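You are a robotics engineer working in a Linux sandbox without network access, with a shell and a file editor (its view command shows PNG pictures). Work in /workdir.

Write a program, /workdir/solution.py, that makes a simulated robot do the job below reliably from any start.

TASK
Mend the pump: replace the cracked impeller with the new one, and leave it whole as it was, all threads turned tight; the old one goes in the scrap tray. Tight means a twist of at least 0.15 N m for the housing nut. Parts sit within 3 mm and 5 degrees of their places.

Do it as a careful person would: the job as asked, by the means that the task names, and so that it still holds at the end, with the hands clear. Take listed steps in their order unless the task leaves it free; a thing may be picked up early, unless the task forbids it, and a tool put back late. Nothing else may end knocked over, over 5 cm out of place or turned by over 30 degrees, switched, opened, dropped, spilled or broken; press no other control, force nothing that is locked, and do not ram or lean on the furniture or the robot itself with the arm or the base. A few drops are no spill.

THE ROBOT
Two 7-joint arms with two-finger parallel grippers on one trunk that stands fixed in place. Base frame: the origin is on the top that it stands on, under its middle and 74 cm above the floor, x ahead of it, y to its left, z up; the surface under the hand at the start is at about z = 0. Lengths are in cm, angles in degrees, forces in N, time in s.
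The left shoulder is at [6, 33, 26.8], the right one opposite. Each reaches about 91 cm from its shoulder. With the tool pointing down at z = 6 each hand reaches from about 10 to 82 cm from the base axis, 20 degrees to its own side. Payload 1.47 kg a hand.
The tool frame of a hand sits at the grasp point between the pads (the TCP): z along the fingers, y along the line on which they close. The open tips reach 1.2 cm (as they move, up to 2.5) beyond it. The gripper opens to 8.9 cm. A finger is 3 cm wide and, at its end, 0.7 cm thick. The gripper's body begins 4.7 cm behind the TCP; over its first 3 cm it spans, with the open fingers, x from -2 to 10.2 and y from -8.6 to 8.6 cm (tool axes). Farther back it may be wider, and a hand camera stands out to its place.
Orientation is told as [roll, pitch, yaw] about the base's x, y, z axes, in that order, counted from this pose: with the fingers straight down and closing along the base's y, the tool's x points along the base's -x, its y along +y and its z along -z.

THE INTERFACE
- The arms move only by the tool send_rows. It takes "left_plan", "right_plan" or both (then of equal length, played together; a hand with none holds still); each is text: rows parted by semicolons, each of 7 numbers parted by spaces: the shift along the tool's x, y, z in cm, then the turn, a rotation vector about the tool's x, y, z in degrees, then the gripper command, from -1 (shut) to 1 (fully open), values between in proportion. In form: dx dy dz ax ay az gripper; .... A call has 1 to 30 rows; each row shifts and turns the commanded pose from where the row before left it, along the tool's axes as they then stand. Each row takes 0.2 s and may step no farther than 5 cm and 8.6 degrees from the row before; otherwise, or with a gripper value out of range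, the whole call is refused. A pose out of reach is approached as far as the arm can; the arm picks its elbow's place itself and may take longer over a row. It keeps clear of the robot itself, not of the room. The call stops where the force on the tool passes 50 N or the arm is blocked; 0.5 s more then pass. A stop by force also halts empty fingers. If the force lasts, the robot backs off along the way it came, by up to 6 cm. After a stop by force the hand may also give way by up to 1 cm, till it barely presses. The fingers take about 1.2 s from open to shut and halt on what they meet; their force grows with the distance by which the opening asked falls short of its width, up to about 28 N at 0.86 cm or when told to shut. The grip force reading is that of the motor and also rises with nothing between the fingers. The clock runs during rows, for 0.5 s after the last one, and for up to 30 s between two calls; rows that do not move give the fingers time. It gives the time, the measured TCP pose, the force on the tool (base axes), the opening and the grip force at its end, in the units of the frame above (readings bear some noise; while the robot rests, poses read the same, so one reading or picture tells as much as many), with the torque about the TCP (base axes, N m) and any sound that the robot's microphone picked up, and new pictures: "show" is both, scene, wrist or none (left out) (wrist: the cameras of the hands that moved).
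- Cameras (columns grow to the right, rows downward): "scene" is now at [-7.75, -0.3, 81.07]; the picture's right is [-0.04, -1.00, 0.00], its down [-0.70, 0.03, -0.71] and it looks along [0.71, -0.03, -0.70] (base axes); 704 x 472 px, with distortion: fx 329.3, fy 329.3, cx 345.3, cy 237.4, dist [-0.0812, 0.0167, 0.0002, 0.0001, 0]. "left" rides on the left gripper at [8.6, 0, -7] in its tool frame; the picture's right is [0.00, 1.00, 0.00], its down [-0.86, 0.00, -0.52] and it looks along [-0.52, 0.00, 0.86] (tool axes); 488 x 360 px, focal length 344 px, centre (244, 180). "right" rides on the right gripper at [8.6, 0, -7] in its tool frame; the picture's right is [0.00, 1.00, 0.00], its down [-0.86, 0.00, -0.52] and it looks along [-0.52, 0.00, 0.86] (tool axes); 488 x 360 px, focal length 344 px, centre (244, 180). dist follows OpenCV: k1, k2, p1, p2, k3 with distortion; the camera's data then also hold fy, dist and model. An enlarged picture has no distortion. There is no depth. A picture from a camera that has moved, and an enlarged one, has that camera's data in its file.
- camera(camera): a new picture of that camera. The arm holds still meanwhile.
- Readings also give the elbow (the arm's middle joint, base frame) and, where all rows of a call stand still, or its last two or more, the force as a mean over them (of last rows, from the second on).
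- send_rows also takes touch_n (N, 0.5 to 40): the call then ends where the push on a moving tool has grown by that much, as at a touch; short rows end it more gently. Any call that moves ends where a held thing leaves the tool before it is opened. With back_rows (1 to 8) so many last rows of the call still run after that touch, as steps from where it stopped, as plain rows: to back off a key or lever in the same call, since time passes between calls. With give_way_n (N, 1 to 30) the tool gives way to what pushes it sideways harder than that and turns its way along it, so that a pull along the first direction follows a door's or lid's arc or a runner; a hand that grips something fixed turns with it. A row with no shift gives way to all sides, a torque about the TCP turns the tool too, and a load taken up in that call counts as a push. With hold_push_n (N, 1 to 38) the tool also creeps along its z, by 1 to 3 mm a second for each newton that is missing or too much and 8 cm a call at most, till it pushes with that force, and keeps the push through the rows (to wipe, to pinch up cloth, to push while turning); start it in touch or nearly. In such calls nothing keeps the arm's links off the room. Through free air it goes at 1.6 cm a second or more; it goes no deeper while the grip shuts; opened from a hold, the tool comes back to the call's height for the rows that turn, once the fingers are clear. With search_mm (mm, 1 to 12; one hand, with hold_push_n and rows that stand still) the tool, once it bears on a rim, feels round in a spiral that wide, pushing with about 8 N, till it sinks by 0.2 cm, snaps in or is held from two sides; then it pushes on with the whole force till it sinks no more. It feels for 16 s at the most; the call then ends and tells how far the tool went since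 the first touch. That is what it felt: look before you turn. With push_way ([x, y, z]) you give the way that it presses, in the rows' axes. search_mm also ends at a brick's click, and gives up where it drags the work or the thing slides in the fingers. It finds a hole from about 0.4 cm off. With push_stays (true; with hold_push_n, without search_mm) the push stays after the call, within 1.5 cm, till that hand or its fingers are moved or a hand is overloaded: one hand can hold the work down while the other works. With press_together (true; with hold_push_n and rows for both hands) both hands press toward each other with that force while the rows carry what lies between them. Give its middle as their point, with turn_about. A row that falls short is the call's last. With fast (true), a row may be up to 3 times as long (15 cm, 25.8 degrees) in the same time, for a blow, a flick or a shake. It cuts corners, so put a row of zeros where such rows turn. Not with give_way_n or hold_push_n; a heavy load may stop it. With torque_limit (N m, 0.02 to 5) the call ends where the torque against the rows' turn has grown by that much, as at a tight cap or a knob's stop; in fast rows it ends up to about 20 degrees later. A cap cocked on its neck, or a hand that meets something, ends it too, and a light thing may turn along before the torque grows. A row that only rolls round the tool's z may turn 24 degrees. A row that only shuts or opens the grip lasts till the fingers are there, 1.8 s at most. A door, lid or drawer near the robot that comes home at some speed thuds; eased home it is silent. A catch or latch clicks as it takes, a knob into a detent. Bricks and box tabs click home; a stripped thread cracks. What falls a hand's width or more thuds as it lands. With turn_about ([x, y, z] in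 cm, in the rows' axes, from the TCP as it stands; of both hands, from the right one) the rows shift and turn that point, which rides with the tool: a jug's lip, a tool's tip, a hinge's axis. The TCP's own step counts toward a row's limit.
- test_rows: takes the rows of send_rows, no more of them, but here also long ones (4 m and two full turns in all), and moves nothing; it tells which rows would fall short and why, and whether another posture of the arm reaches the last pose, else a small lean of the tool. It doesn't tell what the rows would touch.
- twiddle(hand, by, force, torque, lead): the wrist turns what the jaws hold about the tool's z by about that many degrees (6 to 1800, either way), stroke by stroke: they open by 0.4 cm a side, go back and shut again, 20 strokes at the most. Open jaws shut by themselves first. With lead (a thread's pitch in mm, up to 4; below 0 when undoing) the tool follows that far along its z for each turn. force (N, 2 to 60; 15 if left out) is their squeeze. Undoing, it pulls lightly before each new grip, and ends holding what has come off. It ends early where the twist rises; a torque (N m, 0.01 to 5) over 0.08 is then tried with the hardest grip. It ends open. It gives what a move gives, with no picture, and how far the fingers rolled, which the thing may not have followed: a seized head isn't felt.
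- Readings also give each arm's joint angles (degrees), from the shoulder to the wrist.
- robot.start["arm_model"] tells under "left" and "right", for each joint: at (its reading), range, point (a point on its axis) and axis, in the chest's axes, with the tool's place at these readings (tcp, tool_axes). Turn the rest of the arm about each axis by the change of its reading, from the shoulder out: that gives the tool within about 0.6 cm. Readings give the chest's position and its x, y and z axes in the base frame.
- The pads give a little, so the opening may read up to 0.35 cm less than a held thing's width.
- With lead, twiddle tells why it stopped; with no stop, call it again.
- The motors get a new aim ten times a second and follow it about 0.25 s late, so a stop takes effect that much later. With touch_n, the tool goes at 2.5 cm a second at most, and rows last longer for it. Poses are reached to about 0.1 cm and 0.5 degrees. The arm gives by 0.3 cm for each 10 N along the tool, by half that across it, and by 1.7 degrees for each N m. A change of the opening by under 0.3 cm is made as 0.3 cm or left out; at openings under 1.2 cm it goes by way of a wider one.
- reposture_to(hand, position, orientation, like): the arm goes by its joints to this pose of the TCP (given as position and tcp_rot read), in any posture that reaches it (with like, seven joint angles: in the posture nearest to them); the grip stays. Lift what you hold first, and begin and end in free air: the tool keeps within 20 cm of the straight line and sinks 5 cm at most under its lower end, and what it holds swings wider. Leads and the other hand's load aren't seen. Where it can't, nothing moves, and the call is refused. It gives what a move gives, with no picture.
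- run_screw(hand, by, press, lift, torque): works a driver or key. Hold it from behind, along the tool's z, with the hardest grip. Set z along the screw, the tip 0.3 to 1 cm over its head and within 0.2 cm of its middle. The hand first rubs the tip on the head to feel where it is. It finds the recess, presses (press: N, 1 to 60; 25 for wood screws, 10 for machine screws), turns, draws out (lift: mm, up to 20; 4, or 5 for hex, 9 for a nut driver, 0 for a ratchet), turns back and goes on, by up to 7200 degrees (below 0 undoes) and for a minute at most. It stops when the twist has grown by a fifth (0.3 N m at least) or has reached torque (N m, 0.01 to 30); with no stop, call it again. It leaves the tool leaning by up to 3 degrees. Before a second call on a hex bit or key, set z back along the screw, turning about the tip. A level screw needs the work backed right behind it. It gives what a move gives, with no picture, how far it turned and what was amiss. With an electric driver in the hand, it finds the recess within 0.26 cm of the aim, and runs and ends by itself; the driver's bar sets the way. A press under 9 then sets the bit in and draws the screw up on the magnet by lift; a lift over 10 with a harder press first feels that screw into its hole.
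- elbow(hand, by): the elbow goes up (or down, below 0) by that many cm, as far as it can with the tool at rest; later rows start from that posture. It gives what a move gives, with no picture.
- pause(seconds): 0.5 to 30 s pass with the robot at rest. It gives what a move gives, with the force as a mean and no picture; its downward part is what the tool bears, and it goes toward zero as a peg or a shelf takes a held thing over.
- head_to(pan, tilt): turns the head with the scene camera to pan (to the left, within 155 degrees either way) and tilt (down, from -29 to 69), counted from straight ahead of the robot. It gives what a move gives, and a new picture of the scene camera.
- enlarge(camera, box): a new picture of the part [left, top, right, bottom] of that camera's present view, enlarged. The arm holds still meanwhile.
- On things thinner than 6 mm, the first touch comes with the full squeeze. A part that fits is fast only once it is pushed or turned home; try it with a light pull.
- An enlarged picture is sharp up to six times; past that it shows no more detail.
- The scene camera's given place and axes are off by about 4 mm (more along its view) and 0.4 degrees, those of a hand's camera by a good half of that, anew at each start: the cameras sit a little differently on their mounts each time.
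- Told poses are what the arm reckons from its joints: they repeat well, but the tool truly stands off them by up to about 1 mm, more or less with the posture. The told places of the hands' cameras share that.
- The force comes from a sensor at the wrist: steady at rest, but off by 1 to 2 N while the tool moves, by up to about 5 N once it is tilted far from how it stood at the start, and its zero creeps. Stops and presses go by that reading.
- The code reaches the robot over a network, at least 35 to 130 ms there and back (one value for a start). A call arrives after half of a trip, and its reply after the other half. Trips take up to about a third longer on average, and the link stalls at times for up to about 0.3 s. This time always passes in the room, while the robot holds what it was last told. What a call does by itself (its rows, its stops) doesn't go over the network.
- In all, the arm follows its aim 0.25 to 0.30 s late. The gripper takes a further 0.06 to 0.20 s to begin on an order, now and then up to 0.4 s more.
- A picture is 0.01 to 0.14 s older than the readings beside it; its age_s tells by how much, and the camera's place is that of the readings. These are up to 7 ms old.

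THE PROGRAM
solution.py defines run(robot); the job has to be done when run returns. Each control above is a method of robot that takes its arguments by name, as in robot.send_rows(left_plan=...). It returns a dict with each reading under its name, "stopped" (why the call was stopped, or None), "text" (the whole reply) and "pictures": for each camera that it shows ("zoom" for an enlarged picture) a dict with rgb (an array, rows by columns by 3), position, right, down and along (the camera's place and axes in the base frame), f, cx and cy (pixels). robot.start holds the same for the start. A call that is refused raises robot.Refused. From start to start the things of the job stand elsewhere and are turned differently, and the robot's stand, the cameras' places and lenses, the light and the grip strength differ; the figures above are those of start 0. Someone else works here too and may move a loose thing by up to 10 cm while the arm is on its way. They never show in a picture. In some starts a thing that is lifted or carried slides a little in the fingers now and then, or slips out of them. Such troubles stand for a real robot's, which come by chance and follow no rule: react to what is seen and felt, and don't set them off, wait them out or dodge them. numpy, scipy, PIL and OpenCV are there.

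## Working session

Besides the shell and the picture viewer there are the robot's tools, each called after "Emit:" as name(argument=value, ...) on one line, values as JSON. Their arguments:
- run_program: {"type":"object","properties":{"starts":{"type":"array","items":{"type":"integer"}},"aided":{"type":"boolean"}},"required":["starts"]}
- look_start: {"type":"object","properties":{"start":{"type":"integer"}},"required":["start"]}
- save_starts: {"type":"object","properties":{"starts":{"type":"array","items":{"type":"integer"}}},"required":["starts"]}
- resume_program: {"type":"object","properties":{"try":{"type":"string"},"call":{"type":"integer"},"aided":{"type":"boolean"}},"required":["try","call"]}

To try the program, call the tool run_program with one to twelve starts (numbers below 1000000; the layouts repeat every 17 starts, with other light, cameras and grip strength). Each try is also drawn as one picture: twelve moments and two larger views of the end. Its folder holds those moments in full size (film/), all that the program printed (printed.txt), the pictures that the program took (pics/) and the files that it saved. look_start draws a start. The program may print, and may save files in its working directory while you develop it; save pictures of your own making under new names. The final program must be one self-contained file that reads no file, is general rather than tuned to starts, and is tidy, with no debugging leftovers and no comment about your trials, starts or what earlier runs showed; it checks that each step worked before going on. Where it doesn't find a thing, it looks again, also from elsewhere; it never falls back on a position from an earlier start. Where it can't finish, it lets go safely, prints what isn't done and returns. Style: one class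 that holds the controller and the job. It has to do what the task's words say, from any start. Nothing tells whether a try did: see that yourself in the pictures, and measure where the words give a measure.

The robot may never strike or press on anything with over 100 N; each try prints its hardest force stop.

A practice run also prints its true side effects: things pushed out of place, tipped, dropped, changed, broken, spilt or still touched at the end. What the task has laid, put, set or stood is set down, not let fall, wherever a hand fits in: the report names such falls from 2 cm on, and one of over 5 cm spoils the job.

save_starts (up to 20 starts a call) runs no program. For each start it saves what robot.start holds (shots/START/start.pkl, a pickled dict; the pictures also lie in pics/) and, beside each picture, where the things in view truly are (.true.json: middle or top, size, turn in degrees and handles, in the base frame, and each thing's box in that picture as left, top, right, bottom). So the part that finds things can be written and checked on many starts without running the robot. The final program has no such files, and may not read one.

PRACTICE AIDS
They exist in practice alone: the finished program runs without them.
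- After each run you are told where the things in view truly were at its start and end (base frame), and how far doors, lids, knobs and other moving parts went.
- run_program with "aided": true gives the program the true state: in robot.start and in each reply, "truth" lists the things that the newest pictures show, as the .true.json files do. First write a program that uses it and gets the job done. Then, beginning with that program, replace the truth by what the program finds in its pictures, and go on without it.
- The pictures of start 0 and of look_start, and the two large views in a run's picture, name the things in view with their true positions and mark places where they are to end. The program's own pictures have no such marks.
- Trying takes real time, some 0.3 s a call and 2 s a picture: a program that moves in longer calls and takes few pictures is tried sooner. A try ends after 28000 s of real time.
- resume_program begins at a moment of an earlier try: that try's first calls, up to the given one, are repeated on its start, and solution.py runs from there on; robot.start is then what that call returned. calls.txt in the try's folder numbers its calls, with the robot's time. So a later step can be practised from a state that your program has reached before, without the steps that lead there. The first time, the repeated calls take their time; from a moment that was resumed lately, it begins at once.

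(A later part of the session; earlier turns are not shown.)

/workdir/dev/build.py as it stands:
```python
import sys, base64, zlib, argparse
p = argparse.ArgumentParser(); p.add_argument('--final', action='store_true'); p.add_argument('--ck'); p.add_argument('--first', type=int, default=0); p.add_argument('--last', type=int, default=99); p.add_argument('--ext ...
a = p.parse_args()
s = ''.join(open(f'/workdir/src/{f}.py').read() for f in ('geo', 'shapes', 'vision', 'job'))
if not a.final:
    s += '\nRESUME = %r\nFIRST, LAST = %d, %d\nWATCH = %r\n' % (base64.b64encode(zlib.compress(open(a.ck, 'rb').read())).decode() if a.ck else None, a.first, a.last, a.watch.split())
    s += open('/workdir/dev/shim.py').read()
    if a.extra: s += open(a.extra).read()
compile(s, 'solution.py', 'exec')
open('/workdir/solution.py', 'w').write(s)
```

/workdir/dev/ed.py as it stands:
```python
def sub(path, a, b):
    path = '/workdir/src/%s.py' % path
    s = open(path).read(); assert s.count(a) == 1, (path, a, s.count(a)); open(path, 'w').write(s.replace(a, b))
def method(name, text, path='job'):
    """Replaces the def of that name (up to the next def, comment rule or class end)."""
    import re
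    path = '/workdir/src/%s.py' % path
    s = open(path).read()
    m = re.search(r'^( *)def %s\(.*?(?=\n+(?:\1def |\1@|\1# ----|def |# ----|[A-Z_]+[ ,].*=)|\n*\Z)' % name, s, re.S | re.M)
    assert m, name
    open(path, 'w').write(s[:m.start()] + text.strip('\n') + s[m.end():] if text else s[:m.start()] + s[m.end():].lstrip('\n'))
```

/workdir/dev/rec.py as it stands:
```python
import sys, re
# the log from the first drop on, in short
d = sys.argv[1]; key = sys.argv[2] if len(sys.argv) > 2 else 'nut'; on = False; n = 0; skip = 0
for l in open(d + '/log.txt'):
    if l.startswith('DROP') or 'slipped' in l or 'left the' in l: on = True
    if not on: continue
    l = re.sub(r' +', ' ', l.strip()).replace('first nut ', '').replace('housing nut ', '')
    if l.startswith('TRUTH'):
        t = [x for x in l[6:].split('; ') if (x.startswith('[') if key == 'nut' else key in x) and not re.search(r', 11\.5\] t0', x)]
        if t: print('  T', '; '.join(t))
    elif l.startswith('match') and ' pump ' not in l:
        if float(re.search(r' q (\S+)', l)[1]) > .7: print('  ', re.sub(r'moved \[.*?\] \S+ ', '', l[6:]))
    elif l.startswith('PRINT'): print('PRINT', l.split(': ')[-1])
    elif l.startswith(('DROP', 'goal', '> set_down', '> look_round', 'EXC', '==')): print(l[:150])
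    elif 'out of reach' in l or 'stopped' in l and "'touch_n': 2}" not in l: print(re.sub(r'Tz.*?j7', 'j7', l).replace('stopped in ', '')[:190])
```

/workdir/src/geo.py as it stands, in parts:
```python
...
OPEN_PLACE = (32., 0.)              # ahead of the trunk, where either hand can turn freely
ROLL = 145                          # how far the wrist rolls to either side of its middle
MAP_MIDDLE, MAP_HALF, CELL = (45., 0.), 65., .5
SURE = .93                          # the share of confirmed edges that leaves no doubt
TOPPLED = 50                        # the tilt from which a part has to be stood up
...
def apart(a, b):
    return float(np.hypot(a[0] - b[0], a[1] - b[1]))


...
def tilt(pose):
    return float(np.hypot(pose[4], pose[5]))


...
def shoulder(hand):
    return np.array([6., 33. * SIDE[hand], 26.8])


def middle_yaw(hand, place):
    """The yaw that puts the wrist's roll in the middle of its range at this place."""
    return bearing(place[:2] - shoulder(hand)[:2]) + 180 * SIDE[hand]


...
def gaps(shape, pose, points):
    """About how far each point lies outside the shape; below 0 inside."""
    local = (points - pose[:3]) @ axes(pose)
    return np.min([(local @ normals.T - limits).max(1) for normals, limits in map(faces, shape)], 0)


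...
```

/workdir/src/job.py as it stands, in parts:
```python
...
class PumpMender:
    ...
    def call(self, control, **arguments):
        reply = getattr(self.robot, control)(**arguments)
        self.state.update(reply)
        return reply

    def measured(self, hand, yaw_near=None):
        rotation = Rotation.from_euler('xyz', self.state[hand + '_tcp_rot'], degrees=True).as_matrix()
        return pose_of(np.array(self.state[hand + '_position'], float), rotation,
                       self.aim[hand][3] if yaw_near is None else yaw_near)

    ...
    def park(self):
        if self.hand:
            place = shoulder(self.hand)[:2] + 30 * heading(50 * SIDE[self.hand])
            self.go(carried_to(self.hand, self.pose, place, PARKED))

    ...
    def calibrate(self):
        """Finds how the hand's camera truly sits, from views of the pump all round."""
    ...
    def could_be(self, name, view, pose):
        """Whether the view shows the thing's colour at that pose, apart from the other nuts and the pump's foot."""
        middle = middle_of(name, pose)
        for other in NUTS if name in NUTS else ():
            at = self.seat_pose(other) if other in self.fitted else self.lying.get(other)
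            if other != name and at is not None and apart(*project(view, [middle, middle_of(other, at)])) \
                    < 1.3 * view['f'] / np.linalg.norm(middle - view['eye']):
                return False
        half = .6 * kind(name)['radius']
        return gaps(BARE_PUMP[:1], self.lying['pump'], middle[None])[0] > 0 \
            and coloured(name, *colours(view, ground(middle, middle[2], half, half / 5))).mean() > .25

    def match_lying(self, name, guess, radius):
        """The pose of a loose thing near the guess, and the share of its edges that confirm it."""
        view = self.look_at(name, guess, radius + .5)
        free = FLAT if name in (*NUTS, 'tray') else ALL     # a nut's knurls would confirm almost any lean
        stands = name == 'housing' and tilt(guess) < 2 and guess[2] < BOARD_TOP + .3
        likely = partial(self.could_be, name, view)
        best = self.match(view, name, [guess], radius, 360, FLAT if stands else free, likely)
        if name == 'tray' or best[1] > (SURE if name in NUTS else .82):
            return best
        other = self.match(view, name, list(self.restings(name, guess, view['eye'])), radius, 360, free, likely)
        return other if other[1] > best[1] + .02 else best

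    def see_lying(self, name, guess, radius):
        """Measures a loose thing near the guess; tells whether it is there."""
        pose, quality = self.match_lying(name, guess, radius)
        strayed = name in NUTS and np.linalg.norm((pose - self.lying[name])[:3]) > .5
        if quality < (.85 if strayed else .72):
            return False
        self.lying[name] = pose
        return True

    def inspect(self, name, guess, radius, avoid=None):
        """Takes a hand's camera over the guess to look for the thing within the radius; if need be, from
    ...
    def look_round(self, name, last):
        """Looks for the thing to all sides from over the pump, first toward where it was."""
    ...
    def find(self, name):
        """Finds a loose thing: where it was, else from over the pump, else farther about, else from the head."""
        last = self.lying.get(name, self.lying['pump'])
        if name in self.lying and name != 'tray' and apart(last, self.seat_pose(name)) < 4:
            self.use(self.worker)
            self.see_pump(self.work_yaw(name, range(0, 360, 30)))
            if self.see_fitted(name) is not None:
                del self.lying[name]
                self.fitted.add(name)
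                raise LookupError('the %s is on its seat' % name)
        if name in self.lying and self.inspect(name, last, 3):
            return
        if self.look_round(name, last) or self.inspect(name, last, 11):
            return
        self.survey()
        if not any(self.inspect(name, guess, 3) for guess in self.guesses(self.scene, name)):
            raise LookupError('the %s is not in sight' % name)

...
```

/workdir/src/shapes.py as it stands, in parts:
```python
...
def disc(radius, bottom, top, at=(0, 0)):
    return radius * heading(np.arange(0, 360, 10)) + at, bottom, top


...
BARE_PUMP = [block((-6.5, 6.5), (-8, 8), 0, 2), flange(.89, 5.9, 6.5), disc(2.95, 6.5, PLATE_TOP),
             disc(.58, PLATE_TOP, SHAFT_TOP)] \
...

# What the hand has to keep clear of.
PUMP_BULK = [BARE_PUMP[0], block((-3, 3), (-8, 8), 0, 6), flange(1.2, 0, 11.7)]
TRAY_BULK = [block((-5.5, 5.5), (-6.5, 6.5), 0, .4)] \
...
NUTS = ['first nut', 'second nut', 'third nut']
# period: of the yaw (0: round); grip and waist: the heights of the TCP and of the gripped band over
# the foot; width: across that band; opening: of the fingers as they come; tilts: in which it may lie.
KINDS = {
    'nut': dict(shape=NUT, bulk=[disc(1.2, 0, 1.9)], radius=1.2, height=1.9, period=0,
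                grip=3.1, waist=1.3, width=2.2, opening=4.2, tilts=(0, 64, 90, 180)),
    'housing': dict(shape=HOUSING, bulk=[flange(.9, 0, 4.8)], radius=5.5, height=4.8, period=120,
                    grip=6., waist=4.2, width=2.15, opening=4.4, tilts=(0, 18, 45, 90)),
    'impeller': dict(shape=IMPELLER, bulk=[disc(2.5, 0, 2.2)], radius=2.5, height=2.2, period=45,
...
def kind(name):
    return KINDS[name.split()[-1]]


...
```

```bash
cd /workdir && cp -r src /tmp/src_v3 && cat > /tmp/e.py <<'EOF'
exec(open('/workdir/dev/ed.py').read())
method('use', '''
    def make_room(self):
        """Turns the parked right arm's shoulder, which bulges to one side, away from a pump that stands near it."""
        if apart(self.lying['pump'], shoulder('right')) < 36 and self.state['right_joint angles'][0] < -10:
            place = self.aim['right'][:3].tolist()
            yaw = float(middle_yaw('right', self.aim['right']))
            self.call('reposture_to', hand='right', position=place, orientation=[0, 0, yaw % 360], like=TUCKED)
            self.aim['right'] = self.measured('right', yaw)

    def use(self, hand):
        if hand != self.hand:
            self.park()
            self.hand = hand
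            if hand == 'left':
                self.make_room()
        if hand not in self.mount:
            self.calibrate()
''')
sub('geo', "ROLL = 145 ", "TUCKED = [10, -49, -39, 130, -29, 92, 35]       # joint angles of the right arm when it makes room\nROLL = 145 ")
sub('shapes', "# What the hand has to keep clear of.\n", "# Where no other thing can be.\nPUMP_CORE = [BARE_PUMP[0], disc(3, 0, 6.5)]\n\n# What the hand has to keep clear of.\n")
sub('job', '''at that pose, apart from the other nuts and the pump's foot."""''', '''at that pose, clear of the pump and the other nuts."""''')
sub('job', "gaps(BARE_PUMP[:1], self.lying['pump'], middle[None])[0] > 0 \\", "gaps(PUMP_CORE, self.lying['pump'], middle[None])[0] > kind(name)['height'] / 2 - .8 \\")
sub('job', "stands = name == 'housing' and tilt(guess) < 2", "stands = name == 'housing' and radius < 4 and tilt(guess) < 2")
sub('job', "if name == 'tray' or best[1] > (SURE", "if name == 'tray' or radius > 6 or best[1] > (SURE")
sub('job', '''        strayed = name in NUTS and np.linalg.norm((pose - self.lying[name])[:3]) > .5
        if quality < (.85 if strayed else .72):''', '''        strayed = name in self.lying and np.linalg.norm((pose - self.lying[name])[:3]) > .5
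        if quality < (.85 if strayed and name in NUTS else .8 if strayed and name == 'housing' else .72):''')
sub('job', '''        if name in self.lying and self.inspect(name, last, 3):
            return
        if self.look_round(name, last) or self.inspect(name, last, 11):
            return
''', '''        radii = () if name not in self.lying else (3,) if name in NUTS else (3, 11)
        if any(self.inspect(name, last, radius) for radius in radii) or self.look_round(name, last):
            return
''')
sub('job', '''where it was, else from over the pump, else farther about, else from the head.''', '''about where it was, else from over the pump, else from the head.''')
EOF
python3 /tmp/e.py && python3 dev/build.py && grep -h "match.*housing r" runs/031*/log.txt | grep -v "r 0.6\|r 0.8" | sed -E 's/.* r ([0-9.]+) .* q ([0-9.]+) .*/\1 \2/' | sort | uniq -c | sort -k2,2n -k3,3n | awk '{printf "%s:%s(x%s) ", $2,$3,$1}'
```

```text
1:0.61(x1) 1:0.69(x1) 1:0.70(x1) 1:0.72(x2) 1:0.73(x1) 1:0.74(x1) 1:0.75(x1) 1:0.76(x2) 1:0.93(x1) 1:0.94(x3) 1:0.95(x1) 1:0.96(x3) 1:0.97(x2) 1:0.98(x3) 2:0.32(x1) 2:0.34(x1) 2:0.36(x1) 2:0.37(x1) 2:0.41(x1) 2:0.46(x2) 2:0.52(x1) 2:0.53(x2) 2:0.60(x1) 2:0.65(x1) 2:0.67(x1) 2:0.68(x1) 2:0.69(x1) 2:0.72(x2) 2:0.77(x1) 3:0.00(x2) 3:0.24(x1) 3:0.26(x1) 3:0.31(x2) 3:0.44(x2) 3:0.53(x1) 3:0.54(x1) 3:0.57(x1) 3:0.60(x2) 3:0.70(x1) 3:0.71(x1) 3:0.72(x1) 3:0.74(x1) 3:0.76(x2) 3:0.85(x2) 3:0.89(x2) 3:0.91(x3) 3:0.93(x3) 3:0.94(x1) 3:0.95(x1) 4.75:0.00(x8) 4.75:0.18(x1) 4.75:0.19(x1) 4.75:0.22(x2) 4.75:0.25(x1) 4.75:0.26(x2) 4.75:0.27(x1) 4.75:0.28(x2) 4.75:0.29(x1) 4.75:0.39(x3) 4.75:0.40(x1) 4.75:0.41(x4) 4.75:0.42(x2) 4.75:0.43(x1) 4.75:0.44(x1) 4.75:0.45(x1) 4.75:0.47(x1) 4.75:0.52(x2) 4.75:0.53(x1) 4.75:0.55(x1) 4.75:0.60(x1) 4.75:0.61(x1) 4.75:0.62(x1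) 4.75:0.65(x1) 4.75:0.67(x1) 4.75:0.68(x3) 4.75:0.69(x2) 4.75:0.70(x1) 4.75:0.71(x1) 4.75:0.73(x1) 4.75:0.85(x1) 4.75:0.88(x1) 11:0.83(x1) 
```

```bash
cd /workdir && cat > /tmp/e.py <<'EOF'
exec(open('/workdir/dev/ed.py').read())
sub('job', "if quality < (.85 if strayed and name in NUTS else .8 if strayed and name == 'housing' else .72):", "if quality < (kind(name).get('proof', SEEN) if strayed else SEEN):")
sub('geo', "SURE = .93                          # the share of confirmed edges that leaves no doubt", "SEEN, SURE = .72, .93               # shares of confirmed edges: one that will do, one that leaves no doubt")
sub('shapes', "opening=4.2, tilts=(0, 64, 90, 180)),", "opening=4.2, tilts=(0, 64, 90, 180), proof=.85),")
sub('shapes', "opening=4.4, tilts=(0, 18, 45, 90)),", "opening=4.4, tilts=(0, 18, 45, 90), proof=.8),")
sub('shapes', "tilts: in which it may lie.", "tilts: in which it may lie;\n# proof: the share of confirmed edges that it takes to believe in it at a new place.")
EOF
python3 /tmp/e.py && python3 dev/build.py
```

```text
(no output)
```

Emit:
run_program(starts=[105,139,210,134,142,143,156,159], aided=true)

```text
start 105: the program ran to its end; ended at 1212 s after 840 calls; force stops 0; side effects: none; picture: runs/033_start105/film.png
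truly, at the start (base frame, cm): impeller middle [18.7, -7.6, 2.0], turned 93.0 degrees; pump housing middle [27.2, -20.0, 9.9], turned -90.0 degrees; housing nut middle [30.6, -20.0, 11.5], turned -90.0 degrees; housing nut middle [23.7, -16.0, 11.5], turned -90.0 degrees; housing nut middle [23.7, -24.0, 11.5], turned -90.0 degrees; scrap tray top [30.8, -2.4, 1.3], turned 5.0 degrees; water pump leaflet middle [55.2, 7.9, 13.3], turned -91.0 degrees; scrap tray middle [30.8, -2.4, 2.3], turned 5.0 degrees; water pump body middle [26.0, -20.0, 6.4], turned -90.0 degrees; water pump kit board middle [28.0, -20.0, 0.5], turned -90.0 degrees; striped t-shirt middle [56.9, -33.0, 3.9], its own corners (two of the hem, then the upper outer ends) [[64.9, -33.4, 0.6], [57.3, -35.3, 0.5], [55.2, -23.2, 0.5], [62.9, -40.3, 0.7]], the middle of its top edge [47.8, -27.7, 0.5], 17% lying open; white washing basket middle [57.7, -32.0, 4.5], turned -90.0 degrees
truly, at the end (base frame, cm): pump housing middle [27.3, -19.8, 9.9], turned -90.0 degrees; housing nut middle [30.7, -19.9, 11.5], turned 87.0 degrees; housing nut middle [23.8, -15.9, 11.5], turned 32.0 degrees; housing nut middle [23.8, -23.9, 11.5], turned -50.0 degrees; cracked impeller middle [30.8, -2.3, 2.4], turned -150.0 degrees; scrap tray top [30.8, -2.3, 1.3], turned 5.0 degrees
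To fit the new impeller: the new impeller was missed by the fingers.
end 1211.9

start 139: the program ran to its end; ended at 1254 s after 863 calls; force stops 0; side effects: none; picture: runs/033_start139/film.png
truly, at the start (base frame, cm): impeller middle [18.7, -7.6, 2.0], turned 93.0 degrees; pump housing middle [27.2, -20.0, 9.9], turned -90.0 degrees; housing nut middle [30.6, -20.0, 11.5], turned -90.0 degrees; housing nut middle [23.7, -16.0, 11.5], turned -90.0 degrees; housing nut middle [23.7, -24.0, 11.5], turned -90.0 degrees; scrap tray top [30.8, -2.4, 1.3], turned 5.0 degrees; scrap tray middle [30.8, -2.4, 2.3], turned 5.0 degrees; water pump leaflet middle [55.2, 7.9, 13.3], turned -91.0 degrees; water pump body middle [26.0, -20.0, 6.4], turned -90.0 degrees; water pump kit board middle [28.0, -20.0, 0.5], turned -90.0 degrees; striped t-shirt middle [56.8, -33.0, 3.9], its own corners (two of the hem, then the upper outer ends) [[64.9, -33.5, 0.6], [57.3, -35.3, 0.5], [55.2, -23.2, 0.5], [62.9, -40.3, 0.7]], the middle of its top edge [47.8, -27.7, 0.5], 17% lying open; white washing basket middle [57.7, -32.0, 4.5], turned -90.0 degrees
truly, at the end (base frame, cm): pump housing middle [27.0, -20.1, 9.9], turned -90.0 degrees; housing nut middle [30.5, -20.1, 11.5], turned -79.0 degrees; housing nut middle [23.6, -16.1, 11.5], turned -77.0 degrees; housing nut middle [23.6, -24.1, 11.5], turned -56.0 degrees; cracked impeller middle [30.5, -2.5, 2.4], turned -152.0 degrees; scrap tray top [30.8, -2.4, 1.3], turned 5.0 degrees
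To fit the new impeller: the new impeller was missed by the fingers.
To screw the third nut tight: the third nut is not where it was seen.
To screw the third nut tight: the third nut is not where it was seen.
end 1254.2

start 210: the program ran to its end; ended at 1171 s after 801 calls; force stops 0; side effects: none; picture: runs/033_start210/film.png
truly, at the start (base frame, cm): impeller middle [11.8, -10.8, 1.7], turned -125.0 degrees; pump housing middle [27.2, -20.0, 9.9], turned -90.0 degrees; housing nut middle [30.6, -20.0, 11.5], turned -90.0 degrees; housing nut middle [23.7, -16.0, 11.5], turned -90.0 degrees; housing nut middle [23.7, -24.0, 11.5], turned -90.0 degrees; scrap tray top [25.7, -1.8, 1.3], turned 62.0 degrees; water pump leaflet middle [57.1, 6.3, 13.3], turned -89.0 degrees; striped t-shirt middle [56.9, -33.0, 3.9], its own corners (two of the hem, then the upper outer ends) [[64.9, -33.4, 0.6], [57.3, -35.3, 0.5], [55.2, -23.2, 0.5], [62.9, -40.3, 0.7]], the middle of its top edge [47.8, -27.7, 0.5], 17% lying open; white washing basket middle [57.7, -32.0, 4.5], turned -90.0 degrees; scrap tray middle [25.7, -1.8, 2.3], turned 62.0 degrees; water pump body middle [26.0, -20.0, 6.4], turned -90.0 degrees; water pump kit board middle [28.0, -20.0, 0.5], turned -90.0 degrees
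truly, at the end (base frame, cm): pump housing middle [26.9, -19.7, 9.9], turned -90.0 degrees; housing nut middle [30.3, -19.8, 11.5], turned -85.0 degrees; housing nut middle [23.4, -15.8, 11.5], turned -151.0 degrees; housing nut middle [23.4, -23.8, 11.5], turned 140.0 degrees; cracked impeller middle [25.6, -1.8, 2.4], turned -90.0 degrees; scrap tray top [25.6, -1.7, 1.3], turned 62.0 degrees
end 1171.2

start 134: the program ran to its end; ended at 1285 s after 887 calls; force stops 0; side effects: none; picture: runs/033_start134/film.png
truly, at the start (base frame, cm): impeller middle [74.8, 12.5, 1.9], turned -73.0 degrees; pump housing middle [60.0, -2.2, 9.9], turned -180.0 degrees; housing nut middle [60.0, -5.6, 11.5], turned -180.0 degrees; housing nut middle [64.0, 1.3, 11.5], turned -180.0 degrees; housing nut middle [56.0, 1.3, 11.5], turned -180.0 degrees; scrap tray top [81.5, -9.0, 1.3], turned 180.0 degrees; striped t-shirt middle [47.0, -31.8, 3.9], its own corners (two of the hem, then the upper outer ends) [[46.5, -39.9, 0.6], [44.7, -32.3, 0.5], [56.8, -30.2, 0.5], [39.7, -37.9, 0.7]], the middle of its top edge [52.3, -22.8, 0.5], 17% lying open; white washing basket middle [48.0, -32.7, 4.5], turned 180.0 degrees; water pump body middle [60.0, -1.0, 6.4], turned 180.0 degrees; water pump kit board middle [60.0, -3.0, 0.5], turned 180.0 degrees
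truly, at the end (base frame, cm): impeller middle [60.0, -1.0, 8.6], turned -135.0 degrees; pump housing middle [60.1, -2.2, 9.9], turned -180.0 degrees; housing nut middle [60.0, -5.6, 11.5], turned -133.0 degrees; housing nut middle [64.0, 1.3, 11.5], turned -50.0 degrees; housing nut middle [56.0, 1.3, 11.5], turned -154.0 degrees; cracked impeller middle [81.8, -8.9, 2.4], turned 119.0 degrees; scrap tray top [81.5, -9.0, 1.3], turned 180.0 degrees; blue enamel mug middle [33.4, -79.8, 16.0], turned -30.0 degrees; egg middle [55.0, -77.0, 14.1], turned 20.0 degrees; striped t-shirt middle [47.0, -31.8, 3.9], its own corners (two of the hem, then the upper outer ends) [[46.5, -39.9, 0.6], [44.7, -32.3, 0.5], [56.8, -30.2, 0.5], [39.7, -37.9, 0.7]], the middle of its top edge [52.3, -22.8, 0.5], 17% lying open; white washing basket middle [48.0, -32.7, 4.5], turned 180.0 degrees
To fit the new impeller: the new impeller slipped out of the fingers.
end 1284.5

start 142: the program ran to its end; ended at 2351 s after 1660 calls; force stops 0; side effects: none; picture: runs/033_start142/film.png
truly, at the start (base frame, cm): impeller middle [11.8, -10.9, 1.7], turned -125.0 degrees; pump housing middle [27.2, -20.0, 9.9], turned -90.0 degrees; housing nut middle [30.6, -20.0, 11.5], turned -90.0 degrees; housing nut middle [23.7, -16.0, 11.5], turned -90.0 degrees; housing nut middle [23.7, -24.0, 11.5], turned -90.0 degrees; scrap tray top [25.7, -1.8, 1.3], turned 62.0 degrees; water pump leaflet middle [57.1, 6.2, 13.3], turned -89.0 degrees; scrap tray middle [25.7, -1.8, 2.3], turned 62.0 degrees; striped t-shirt middle [56.8, -33.0, 3.9], its own corners (two of the hem, then the upper outer ends) [[64.9, -33.5, 0.6], [57.3, -35.3, 0.5], [55.2, -23.2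, 0.5], [62.9, -40.3, 0.7]], the middle of its top edge [47.8, -27.7, 0.5], 17% lying open; white washing basket middle [57.7, -32.0, 4.5], turned -90.0 degrees; water pump body middle [26.0, -20.0, 6.4], turned -90.0 degrees; water pump kit board middle [28.0, -20.0, 0.5], turned -90.0 degrees
truly, at the end (base frame, cm): pump housing middle [27.2, -19.9, 9.9], turned -90.0 degrees; housing nut middle [30.6, -19.9, 11.6], turned -102.0 degrees; housing nut middle [23.7, -15.9, 11.6], turned -31.0 degrees; housing nut middle [38.0, 2.0, 1.9], turned 88.0 degrees; cracked impeller middle [25.8, -1.8, 2.4], turned -90.0 degrees; scrap tray top [25.7, -1.8, 1.3], turned 62.0 degrees; scrap tray middle [25.7, -1.8, 2.3], turned 62.0 degrees; water pump leaflet middle [57.1, 6.2, 13.3], turned -89.0 degrees; water pump body middle [26.0, -19.9, 6.4], turned -90.0 degrees; water pump kit board middle [28.0, -20.0, 0.5], turned -90.0 degrees; white washing basket middle [57.7, -32.0, 4.5], turned -90.0 degrees; striped t-shirt middle [56.8, -33.0, 3.9], its own corners (two of the hem, then the upper outer ends) [[64.9, -33.5, 0.6], [57.3, -35.3, 0.5], [55.2, -23.2, 0.5], [62.9, -40.3, 0.7]], the middle of its top edge [47.8, -27.7, 0.5], 17% lying open
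To run the first nut down: the first nut is not where it was seen.
To run the first nut down: the first nut is not where it was seen.
To run the first nut down: the first nut was missed by the fingers.
To run the second nut down: the second nut is not where it was seen.
To run the second nut down: the second nut is not where it was seen.
To run the second nut down: the second nut is not where it was seen.
To run the second nut down: the second nut is not where it was seen.
To run the second nut down: the second nut is not where it was seen.
To run the second nut down: the second nut is not where it was seen.
To run the second nut down: the second nut is not where it was seen.
To screw the third nut tight: the third nut is not where it was seen.
To screw the third nut tight: the third nut was missed by the fingers.
To screw the third nut tight: the third nut is not where it was seen.
To screw the third nut tight: the third nut is not where it was seen.
To screw the third nut tight: the third nut is not where it was seen.
To screw the third nut tight: the third nut is not where it was seen.
To screw the third nut tight: the third nut is not where it was seen.
To screw the third nut tight: the third nut is not where it was seen.
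GAVE UP 10
end 2351.0

start 143: the program ran to its end; ended at 1112 s after 818 calls; force stops 0; side effects: none; picture: runs/033_start143/film.png
truly, at the start (base frame, cm): impeller middle [13.6, 6.1, 2.0], turned 27.0 degrees; pump housing middle [27.2, -5.0, 9.9], turned -90.0 degrees; housing nut middle [30.6, -5.0, 11.5], turned -90.0 degrees; housing nut middle [23.7, -1.0, 11.5], turned -90.0 degrees; housing nut middle [23.7, -9.0, 11.5], turned -90.0 degrees; scrap tray top [34.0, 16.5, 1.3], turned -90.0 degrees; water pump leaflet middle [54.8, 21.0, 13.3], turned -90.0 degrees; scrap tray middle [34.0, 16.5, 2.3], turned -90.0 degrees; water pump body middle [26.0, -5.0, 6.4], turned -90.0 degrees; water pump kit board middle [28.0, -5.0, 0.5], turned -90.0 degrees; striped t-shirt middle [56.9, -18.0, 3.9], its own corners (two of the hem, then the upper outer ends) [[64.9, -18.4, 0.6], [57.3, -20.3, 0.5], [55.2, -8.2, 0.5], [62.9, -25.3, 0.7]], the middle of its top edge [47.8, -12.7, 0.5], 17% lying open; white washing basket middle [57.7, -17.0, 4.5], turned -90.0 degrees
truly, at the end (base frame, cm): pump housing middle [27.3, -4.9, 9.9], turned -90.0 degrees; housing nut middle [30.7, -4.9, 11.5], turned -88.0 degrees; housing nut middle [23.8, -0.9, 11.5], turned -104.0 degrees; housing nut middle [23.8, -8.9, 11.5], turned -78.0 degrees; cracked impeller middle [34.0, 16.5, 2.4], turned 60.0 degrees; scrap tray top [34.0, 16.5, 1.3], turned -90.0 degrees
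To take off the first nut: the first nut slipped out of the fingers.
end 1112.2

start 156: the program ran to its end; ended at 934 s after 610 calls; force stops 0; side effects: none; picture: runs/033_start156/film.png
truly, at the start (base frame, cm): impeller middle [18.7, -7.6, 2.0], turned 93.0 degrees; pump housing middle [27.2, -20.0, 9.9], turned -90.0 degrees; housing nut middle [30.6, -20.0, 11.5], turned -90.0 degrees; housing nut middle [23.7, -16.0, 11.5], turned -90.0 degrees; housing nut middle [23.7, -24.0, 11.5], turned -90.0 degrees; scrap tray top [30.8, -2.4, 1.3], turned 5.0 degrees; scrap tray middle [30.8, -2.4, 2.3], turned 5.0 degrees; water pump body middle [26.0, -20.0, 6.4], turned -90.0 degrees; water pump leaflet middle [55.2, 7.9, 13.3], turned -91.0 degrees; water pump kit board middle [28.0, -20.0, 0.5], turned -90.0 degrees; striped t-shirt middle [56.8, -33.0, 3.9], its own corners (two of the hem, then the upper outer ends) [[64.9, -33.5, 0.6], [57.3, -35.3, 0.5], [55.2, -23.2, 0.5], [62.9, -40.3, 0.7]], the middle of its top edge [47.8, -27.7, 0.5], 17% lying open; white washing basket middle [57.7, -32.0, 4.5], turned -90.0 degrees
truly, at the end (base frame, cm): pump housing middle [27.0, -19.8, 9.9], turned -90.0 degrees; housing nut middle [33.8, -17.3, 2.0], turned -154.0 degrees; housing nut middle [37.9, -25.0, 1.9], turned -156.0 degrees; housing nut middle [16.0, 1.1, 1.9], turned 24.0 degrees; cracked impeller middle [30.8, -2.3, 2.4], turned -151.0 degrees; scrap tray top [30.8, -2.4, 1.3], turned 5.0 degrees
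To take off the first nut: the first nut slipped out of the fingers.
To fit the new impeller: the new impeller was missed by the fingers.
To run the first nut down: the first nut slipped out of the fingers.
To run the first nut down: the first nut was missed by the fingers.
To run the first nut down: no hand finds a way to the first nut.
To run the first nut down: no hand finds a way to the first nut.
To run the first nut down: no hand finds a way to the first nut.
To run the first nut down: no hand finds a way to the first nut.
To run the first nut down: no hand finds a way to the first nut.
To run the first nut down: no hand finds a way to the first nut.
GAVE UP 8
end 933.5

start 159: the program ran to its end; ended at 1134 s after 813 calls; force stops 0; side effects: none; picture: runs/033_start159/film.png
truly, at the start (base frame, cm): impeller middle [11.8, -10.8, 1.7], turned -125.0 degrees; pump housing middle [27.2, -20.0, 9.9], turned -90.0 degrees; housing nut middle [30.6, -20.0, 11.5], turned -90.0 degrees; housing nut middle [23.7, -16.0, 11.5], turned -90.0 degrees; housing nut middle [23.7, -24.0, 11.5], turned -90.0 degrees; scrap tray top [25.7, -1.8, 1.3], turned 62.0 degrees; water pump leaflet middle [57.1, 6.3, 13.3], turned -89.0 degrees; scrap tray middle [25.7, -1.8, 2.3], turned 62.0 degrees; water pump body middle [26.0, -20.0, 6.4], turned -90.0 degrees; water pump kit board middle [28.0, -20.0, 0.5], turned -90.0 degrees; striped t-shirt middle [56.9, -33.0, 3.9], its own corners (two of the hem, then the upper outer ends) [[64.9, -33.4, 0.6], [57.3, -35.3, 0.5], [55.2, -23.2, 0.5], [62.9, -40.3, 0.7]], the middle of its top edge [47.8, -27.7, 0.5], 17% lying open; white washing basket middle [57.7, -32.0, 4.5], turned -90.0 degrees
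truly, at the end (base frame, cm): pump housing middle [27.3, -19.9, 9.9], turned -90.0 degrees; housing nut middle [30.7, -19.9, 11.5], turned -79.0 degrees; housing nut middle [23.8, -15.9, 11.5], turned -156.0 degrees; housing nut middle [23.8, -23.9, 11.5], turned -75.0 degrees; cracked impeller middle [25.8, -1.7, 2.4], turned -90.0 degrees; scrap tray top [25.7, -1.8, 1.3], turned 62.0 degrees
end 1133.8
```

```bash
cd /workdir && awk '/== step 8/,/== step 9/' runs/033_start142/log.txt | grep -v "^   test" | sed -E 's/ +/ /g' | cut -c1-210 | head -70
```

```text
== step 8 run the first nut down call 417 clock 615.0
> put_on first nut 1.7 0.75
> pick_up first nut
> find first nut
> inspect first nut 3
> choose first nut
 goal [ 38.01 -21.05 15.86 120. 0. 0. ] cost 0.0
 420 send 617.5 l [38.0, -21.17, 20.03] [0.0, 0.0, 120.0] F [0.3, 0.6, 0.0] Tz 0.02 w 8.88 j7 5.4 
 421 send 620.1 l [38.02, -21.16, 15.87] [-0.1, 0.1, 120.1] F [0.4, 0.5, 0.3] Tz 0.01 w 8.88 j7 6.1 {'touch_n': 12} 
 match 45 first nut r 3 [ 37.93 -21.07 0.86 60.48 0.06 0.08] q 0.96 moved [-0.08 -0.02 0. ] 0.0s n 1
> choose first nut
 goal [ 37.93 -21.08 3.96 80.48 0.06 0.08] cost 0.616
 425 send 622.5 l [37.96, -21.04, 20.06] [0.3, 0.2, 80.0] F [0.5, 0.7, 0.2] Tz 0.01 w 4.2 j7 -32.5 
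 426 send 627.6 l [37.94, -21.03, 9.53] [0.4, 0.2, 80.2] F [0.3, 0.7, 0.3] Tz 0.01 w 4.2 j7 -30.5 {'touch_n': 12} 
 match 46 first nut r 1 [ 37.93 -21.07 0.86 60.48 0.06 0.08] q 0.00 moved [0. 0. 0.] 0.0s n 1
 match 47 first nut r 1 [ 37.23 -22.05 1.61 62.01 -52.76 36.23] q 0.63 moved [-0.69 -0.94 0.69] 0.8s n 68
PRINT To run the first nut down: the first nut is not where it was seen.
> put_on first nut 1.7 0.75
> pick_up first nut
> find first nut
> inspect first nut 3
> choose first nut
 goal [ 37.93 -21.07 15.86 30. 0. 0. ] cost 0.0
 430 send 631.5 l [37.92, -21.15, 20.01] [-0.1, -0.1, 29.9] F [0.4, 0.8, 0.2] Tz 0.01 w 8.83 j7 -79.4 
 431 send 634.1 l [37.96, -21.11, 15.86] [0.0, -0.1, 30.1] F [0.2, 0.9, 0.3] Tz 0.01 w 8.83 j7 -78.3 {'touch_n': 12} 
 match 48 first nut r 3 [ 37.95 -21.1 0.86 60.02 0.06 0.08] q 0.88 moved [ 0.02 -0.03 0. ] 0.0s n 1
 match 49 first nut r 3 [ 37.93 -21.12 0.92 62.08 0. 0. ] q 0.94 moved [ 0.02 -0.03 0. ] 0.7s n 68
> choose first nut
 goal [ 37.93 -21.12 4.02 82.08 0. 0. ] cost 0.629
 435 send 637.6 l [37.92, -21.13, 19.97] [-0.2, -0.1, 82.1] F [0.0, 1.0, -0.1] Tz 0.01 w 4.16 j7 -30.2 
 436 send 642.7 l [37.93, -21.12, 9.51] [-0.2, -0.1, 81.9] F [0.2, 0.7, 0.3] Tz 0.01 w 4.16 j7 -28.5 {'touch_n': 12} 
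 match 50 first nut r 1 [ 37.93 -21.12 0.92 62.08 0. 0. ] q 0.00 moved [0. 0. 0.] 0.0s n 1
 match 51 first nut r 1 [ 37.2 -22.37 1.61 75.32 -63.98 -1.39] q 0.55 moved [-0.73 -1.25 0.69] 0.4s n 36
PRINT To run the first nut down: the first nut is not where it was seen.
> put_on first nut 1.7 0.75
> pick_up first nut
> find first nut
> inspect first nut 3
> choose first nut
 goal [ 37.93 -21.12 15.92 120. 0. 0. ] cost 0.0
 440 send 645.8 l [37.89, -21.14, 20.03] [0.1, 0.0, 120.1] F [0.5, 0.9, 0.2] Tz 0.01 w 8.83 j7 5.5 
 441 send 648.3 l [37.94, -21.07, 15.96] [0.2, 0.0, 119.9] F [0.5, 0.5, 0.2] Tz 0.01 w 8.83 j7 5.8 {'touch_n': 12} 
 match 52 first nut r 3 [ 37.96 -21.09 0.92 63.4 0. 0. ] q 0.96 moved [0.03 0.02 0. ] 0.0s n 1
> choose first nut
 goal [ 37.96 -21.09 4.02 83.4 0. 0. ] cost 0.667
 445 send 650.8 l [37.9, -21.12, 20.0] [-0.3, 0.1, 83.4] F [0.4, 0.6, 0.1] Tz 0.01 w 4.2 j7 -29.0 
 446 send 655.9 l [37.93, -21.09, 9.48] [-0.3, 0.1, 83.5] F [0.4, 0.7, 0.2] Tz 0.01 w 4.2 j7 -26.9 {'touch_n': 12} 
 match 53 first nut r 1 [ 37.96 -21.16 0.92 65.05 0. 0. ] q 0.99 moved [-0. -0.07 0. ] 0.0s n 1
 449 send 657.6 l [37.96, -21.14, 8.11] [0.2, -0.3, 83.5] F [0.3, 0.6, 0.2] Tz 0.02 w 4.2 j7 -26.8 {'touch_n': 12} 
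 450 send 659.4 l [38.02, -21.24, 6.22] [0.3, -0.3, 83.5] F [0.5, 0.8, 0.4] Tz 0.01 w 4.2 j7 -26.6 {'touch_n': 6} ['stopped in row 3 (left hand): TOUCH']
 451 send 660.3 l [38.02, -21.17, 6.34] [0.2, -0.3, 83.5] F [0.4, 0.6, 0.3] Tz 0.01 w 4.2 j7 -26.5 
 452 send 661.1 l [38.03, -21.17, 6.34] [0.2, -0.3, 83.5] F [0.4, 0.6, 0.3] Tz 0.01 w 4.2 j7 -26.5 
 453 send 661.9 l [37.92, -21.02, 8.97] [-0.3, 0.2, 83.5] F [0.2, 0.6, -0.2] Tz 0.01 w 4.2 j7 -26.8 
PRINT To run the first nut down: the first nut was missed by the fingers.
> put_on first nut 1.7 0.75
> pick_up first nut
> find first nut
> inspect first nut 3
> choose first nut
 goal [ 37.96 -21.16 15.92 0. 0. 0. ] cost 0.0
 456 send 665.9 l [37.81, -21.09, 20.07] [-0.5, -0.1, -0.2] F [0.4, 0.8, 0.4] Tz 0.01 w 8.88 j7 -107.7 
 457 send 668.4 l [37.86, -20.99, 15.9] [-0.4, 0.0, 0.0] F [0.2, 0.6, 0.1] Tz 0.01 w 8.88 j7 -106.6 {'touch_n': 12} 
 TRUTH pump housing [27.1, -20.0, 9.9] t0 y-90.0
 match 54 first nut r 3 [ 37.9 -21.12 0.92 63.55 0. 0. ] q 0.96 moved [-0.06 0.04 0. ] 0.0s n 1
> choose first nut
 goal [ 37.9 -21.12 4.02 43.55 0. 0. ] cost 0.771
 461 send 671.1 l [37.91, -21.14, 20.01] [-0.3, -0.1, 43.6] F [0.4, 0.7, 0.3] Tz 0.01 w 4.2 j7 -66.5 
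 462 send 676.2 l [37.92, -21.16, 9.52] [-0.3, -0.1, 43.4] F [0.3, 0.5, 0.1] Tz 0.01 w 4.2 j7 -64.3 {'touch_n': 12} 
 match 55 first nut r 1 [ 37.91 -21.13 0.92 62.82 0. 0. ] q 1.00 moved [ 0.01 -0.02 0. ] 0.0s n 1
 465 send 677.9 l [37.91, -21.17, 8.0] [-0.3, -0.1, 43.4] F [0.5, 0.5, 0.3] Tz 0.01 w 4.2 j7 -63.9 {'touch_n': 12} 
```

```bash
cd /workdir && python3 dev/rec.py runs/033_start156 | cut -c1-200 | head -90
```

```text
93 send 150.7 l [37.94, -19.04, 19.97] [0.1, 0.0, 57.1] F [-0.1, 0.2, -0.2] j7 -65.5 foot 6.25 ['heard: thud', 'row 27 (left hand): the held thing left the tool; the commanded pose is now th
PRINT the slipped out of the fingers.
goal [ 37.97 -19.01 15.9 0. 0. 0. ] cost 0.0
  T [37.7, -18.9, 1.9] t0 y-168.0
   12 r 3 [ 37.66 -18.94 0.9 59.61 0. 0. ] q 0.91 n 1
   13 r 3 [ 37.65 -18.94 0.92 59.31 0. 0. ] q 0.91 n 68
goal [ 37.66 -18.94 4. 59.61 0. 0. ] cost 0.875
   14 r 1 [ 37.66 -18.94 0.9 59.4 0. 0. ] q 0.96 n 1
> set_down
  T [37.6, -18.9, 4.9] t0 y-169.0
   15 r 0.8 [ 37.62 -18.88 3.92 61.73 -1.95 0.45] q 0.99 n 3
goal [ 37.98 -19.06 4.07 57.93 0. -0. ] cost 0.329
== step 2 take off the second nut call 117 clock 185.4
goal [ 23.68 -15.99 13.7 120.25 0. 0. ] cost 0.0
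  T [38.0, -19.1, 1.9] t0 y-171.0
   17 second nut r 0.6 [ 23.73 -15.98 10.55 1.41 -1.62 -1.67] q 1.00 n 4
167 send 269.3 l [23.72, -15.95, 14.29] [0.0, 0.0, -105.3] F [0.9, -0.1, 0.3] j7 139.1 foot 0.59 {'touch_n': 6} ['row 4 (left hand): TOUCH']
> set_down
  T [23.7, -16.0, 13.3] t0 y72.0
   18 second nut r 0.8 [ 23.7 -16. 12.37 257.27 1.36 -0.29] q 1.00 n 3
goal [ 37.95 -24.99 4.04 26.68 -0.01 -0. ] cost 0.001
== step 3 take off the third nut call 183 clock 303.2
goal [ 23.71 -23.94 13.7 140.23 0. 0. ] cost 0.0
  T [37.9, -25.0, 1.9] t0 y-156.0
   20 third nut r 0.6 [ 23.87 -24.1 10.76 -0.72 -2.86 -4.89] q 0.98 n 4
234 send 389.2 l [23.72, -23.97, 14.32] [-0.1, 0.0, -107.7] F [-0.7, -0.5, 0.2] j7 136.9 foot 0.62 {'touch_n': 6} ['row 5 (left hand): TOUCH']
> set_down
  T [38.0, -25.0, 1.9] t0 y-156.0; [23.8, -23.9, 13.3] t0 y70.0
   21 third nut r 0.8 [ 23.77 -23.94 12.37 255.37 1.45 0.19] q 0.98 n 3
goal [ 16.06 1.05 4.07 206.71 0. -0. ] cost 0.0
== step 4 take off the housing call 250 clock 419.6
goal [ 26.01 -19.96 13.5 120.34 0. 0. ] cost 0.0
  T [16.0, 1.1, 1.9] t0 y24.0
   23 housing r 0.6 [ 26. -19.93 7.49 0.51 0.37 0.13] q 0.96 n 4
> set_down
   24 housing r 0.8 [ 25.95 -19.89 10.14 0.57 0.32 0. ] q 0.96 n 3
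goal [32. 16.94 6.06 89.77 0. 0. ] cost 0.0
== step 5 put the old impeller in the scrap tray call 281 clock 462.4
goal [ 26.03 -19.95 10.15 180.37 0. 0. ] cost 0.0
   26 old impeller r 0.6 [ 25.96 -19.97 7.49 0.36 0. 0.55] q 0.99 n 4
goal [ 29.69 -2.87 15.9 180. 0. 0. ] cost 0.0
   27 tray r 3 [ 30.8 -2.36 0.9 -84.39 0. 0. ] q 1.00 n 1
> set_down
   28 old impeller r 0.8 [29.54 -2.84 13.18 -0.18 0.21 -0.05] q 0.98 n 3
goal [ 30.57 -2.09 4.31 119.96 -8.19 -5.74] cost 1.538
goal [ 30.8 -2.36 15.9 120. 0. 0. ] cost 0.0
   29 tray r 3 [ 30.81 -2.37 0.9 -84.41 0. 0. ] q 0.94 n 1
   30 old impeller r 2 [ 30.73 -2.29 1.3 -60.36 0.57 0.41] q 0.97 n 1
== step 6 fit the new impeller call 322 clock 518.7
goal [ 17.79 -8.09 15.9 120. 0. 0. ] cost 0.009
   31 new impeller r 3 [18.66 -7.51 0.84 3.15 0.17 0.33] q 0.99 n 1
goal [ 18.68 -7.52 3.49 183.15 0.17 0.33] cost 1.054
   32 new impeller r 1 [18.65 -7.58 0.85 3.08 0.17 0.33] q 1.00 n 1
335 send 536.5 l [18.58, -7.6, 4.16] [-0.1, -0.2, -176.9] F [-1.5, 0.5, 1.2] j7 69.1 {'touch_n': 6} ['row 3 (left hand): TOUCH']
PRINT the new impeller was missed by the fingers.
goal [ 18.65 -7.58 15.85 120. 0. 0. ] cost 0.0
   33 new impeller r 3 [18.67 -7.53 0.88 3.14 0.18 0.5 ] q 0.98 n 1
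goal [ 18.61 -7.28 3.83 228.1 -9.37 -2.49] cost 1.048
   34 new impeller r 1 [18.67 -7.63 0.87 3.08 -0.17 0.37] q 1.00 n 1
   35 new impeller r 0.8 [18.7 -7.57 3.96 2.93 0.09 0.27] q 0.99 n 3
> set_down
   36 new impeller r 0.8 [18.69 -7.58 3.94 2.94 0.02 0.25] q 1.00 n 3
goal [ 18.17 -6.79 3.83 165.11 -6.58 7.09] cost 0.967
goal [ 17.99 -7.07 15.92 120. 0. 0. ] cost 0.0
   37 new impeller r 3 [ 17.97 -7.04 0.88 -60.19 0.31 0.39] q 1.00 n 1
goal [17.99 -7.05 3.53 74.81 0.31 0.39] cost 1.175
   38 new impeller r 1 [ 18. -7.02 0.92 -60.12 0.3 -0.08] q 1.00 n 1
   39 new impeller r 0.8 [ 18.01 -6.94 3.9 -60.04 0.32 -0.16] q 0.99 n 3
goal [ 26.05 -19.91 10.15 180.5 0. 0. ] cost 0.0
   41 new impeller r 0.8 [ 22.98 -19.94 19.39 45.4 0.29 -0.01] q 0.99 n 3
   42 new impeller r 0.8 [ 25.89 -19.67 12.51 45.27 0.5 -0.07] q 1.00 n 3
   43 new impeller r 0.8 [ 25.94 -19.71 10.83 45.35 0.84 -0.06] q 1.00 n 3
396 send 619.8 l [25.94, -19.78, 12.02] [-0.2, 0.0, -179.7] F [-0.3, 0.0, 0.4] j7 56.2 foot 1.84 {'touch_n': 4} ['row 10 (left hand): TOUCH']
415 send 644.9 l [25.91, -19.68, 12.18] [0.1, -0.1, -179.7] F [-0.8, 0.6, 0.6] j7 56.7 {'touch_n': 4} ['row 21 (left hand): TOUCH']
goal [ 25.93 -19.72 10.15 120.47 0. 0. ] cost 0.0
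   45 new impeller r 0.6 [ 25.93 -19.8 7.48 0.28 0.46 0.4 ] q 0.98 n 4
== step 7 put the housing back call 435 clock 667.5
goal [ 31.99 17. 15.02 120. 0. 0. ] cost 0.0
   46 housing r 3 [ 32.03 16.94 0.02 -30.17 -0.1 -0.1 ] q 0.89 n 1
goal [32.02 16.95 6.02 89.83 -0.1 -0.1 ] cost 0.014
   47 housing r 1 [ 32.04 16.98 0.02 -30.15 -0.1 -0.1 ] q 0.95 n 1
   48 housing r 0.8 [ 32. 17.01 3.1 -30.15 0.17 -0.02] q 0.95 n 3
goal [ 25.96 -19.8 13.5 120.44 0. 0. ] cost 0.0
   50 housing r 0.8 [ 24.48 -17.17 15.97 0.33 0.21 -0.1 ] q 0.94 n 3
   51 housing r 0.8 [ 25.95 -19.76 12.77 0.37 0.1 -0.05] q 0.96 n 3
   52 housing r 0.8 [ 25.94 -19.84 11.12 0.32 0.11 -0.09] q 0.96 n 3
467 send 704.2 l [26.0, -19.89, 15.62] [0.0, 0.0, 120.5] F [-0.4, 0.1, -3.0] j7 -0.4 foot 2.13 {'touch_n': 4} ['row 10 (left hand): TOUCH']
468 send 711.4 l [25.88, -19.77, 13.49] [-0.3, 0.7, 119.6] F [0.5, -1.5, -2.0] j7 -1.1 foot -0.00 {'hold_push_n': 5, 'search_mm': 3} ['the left tool went since the first touch: [-0.14, 0.12,
goal [ 25.94 -19.8 13.5 120.43 0. 0. ] cost 0.0
   54 housing r 0.6 [ 25.85 -19.72 7.48 0.23 0.38 0.34] q 0.94 n 4
```

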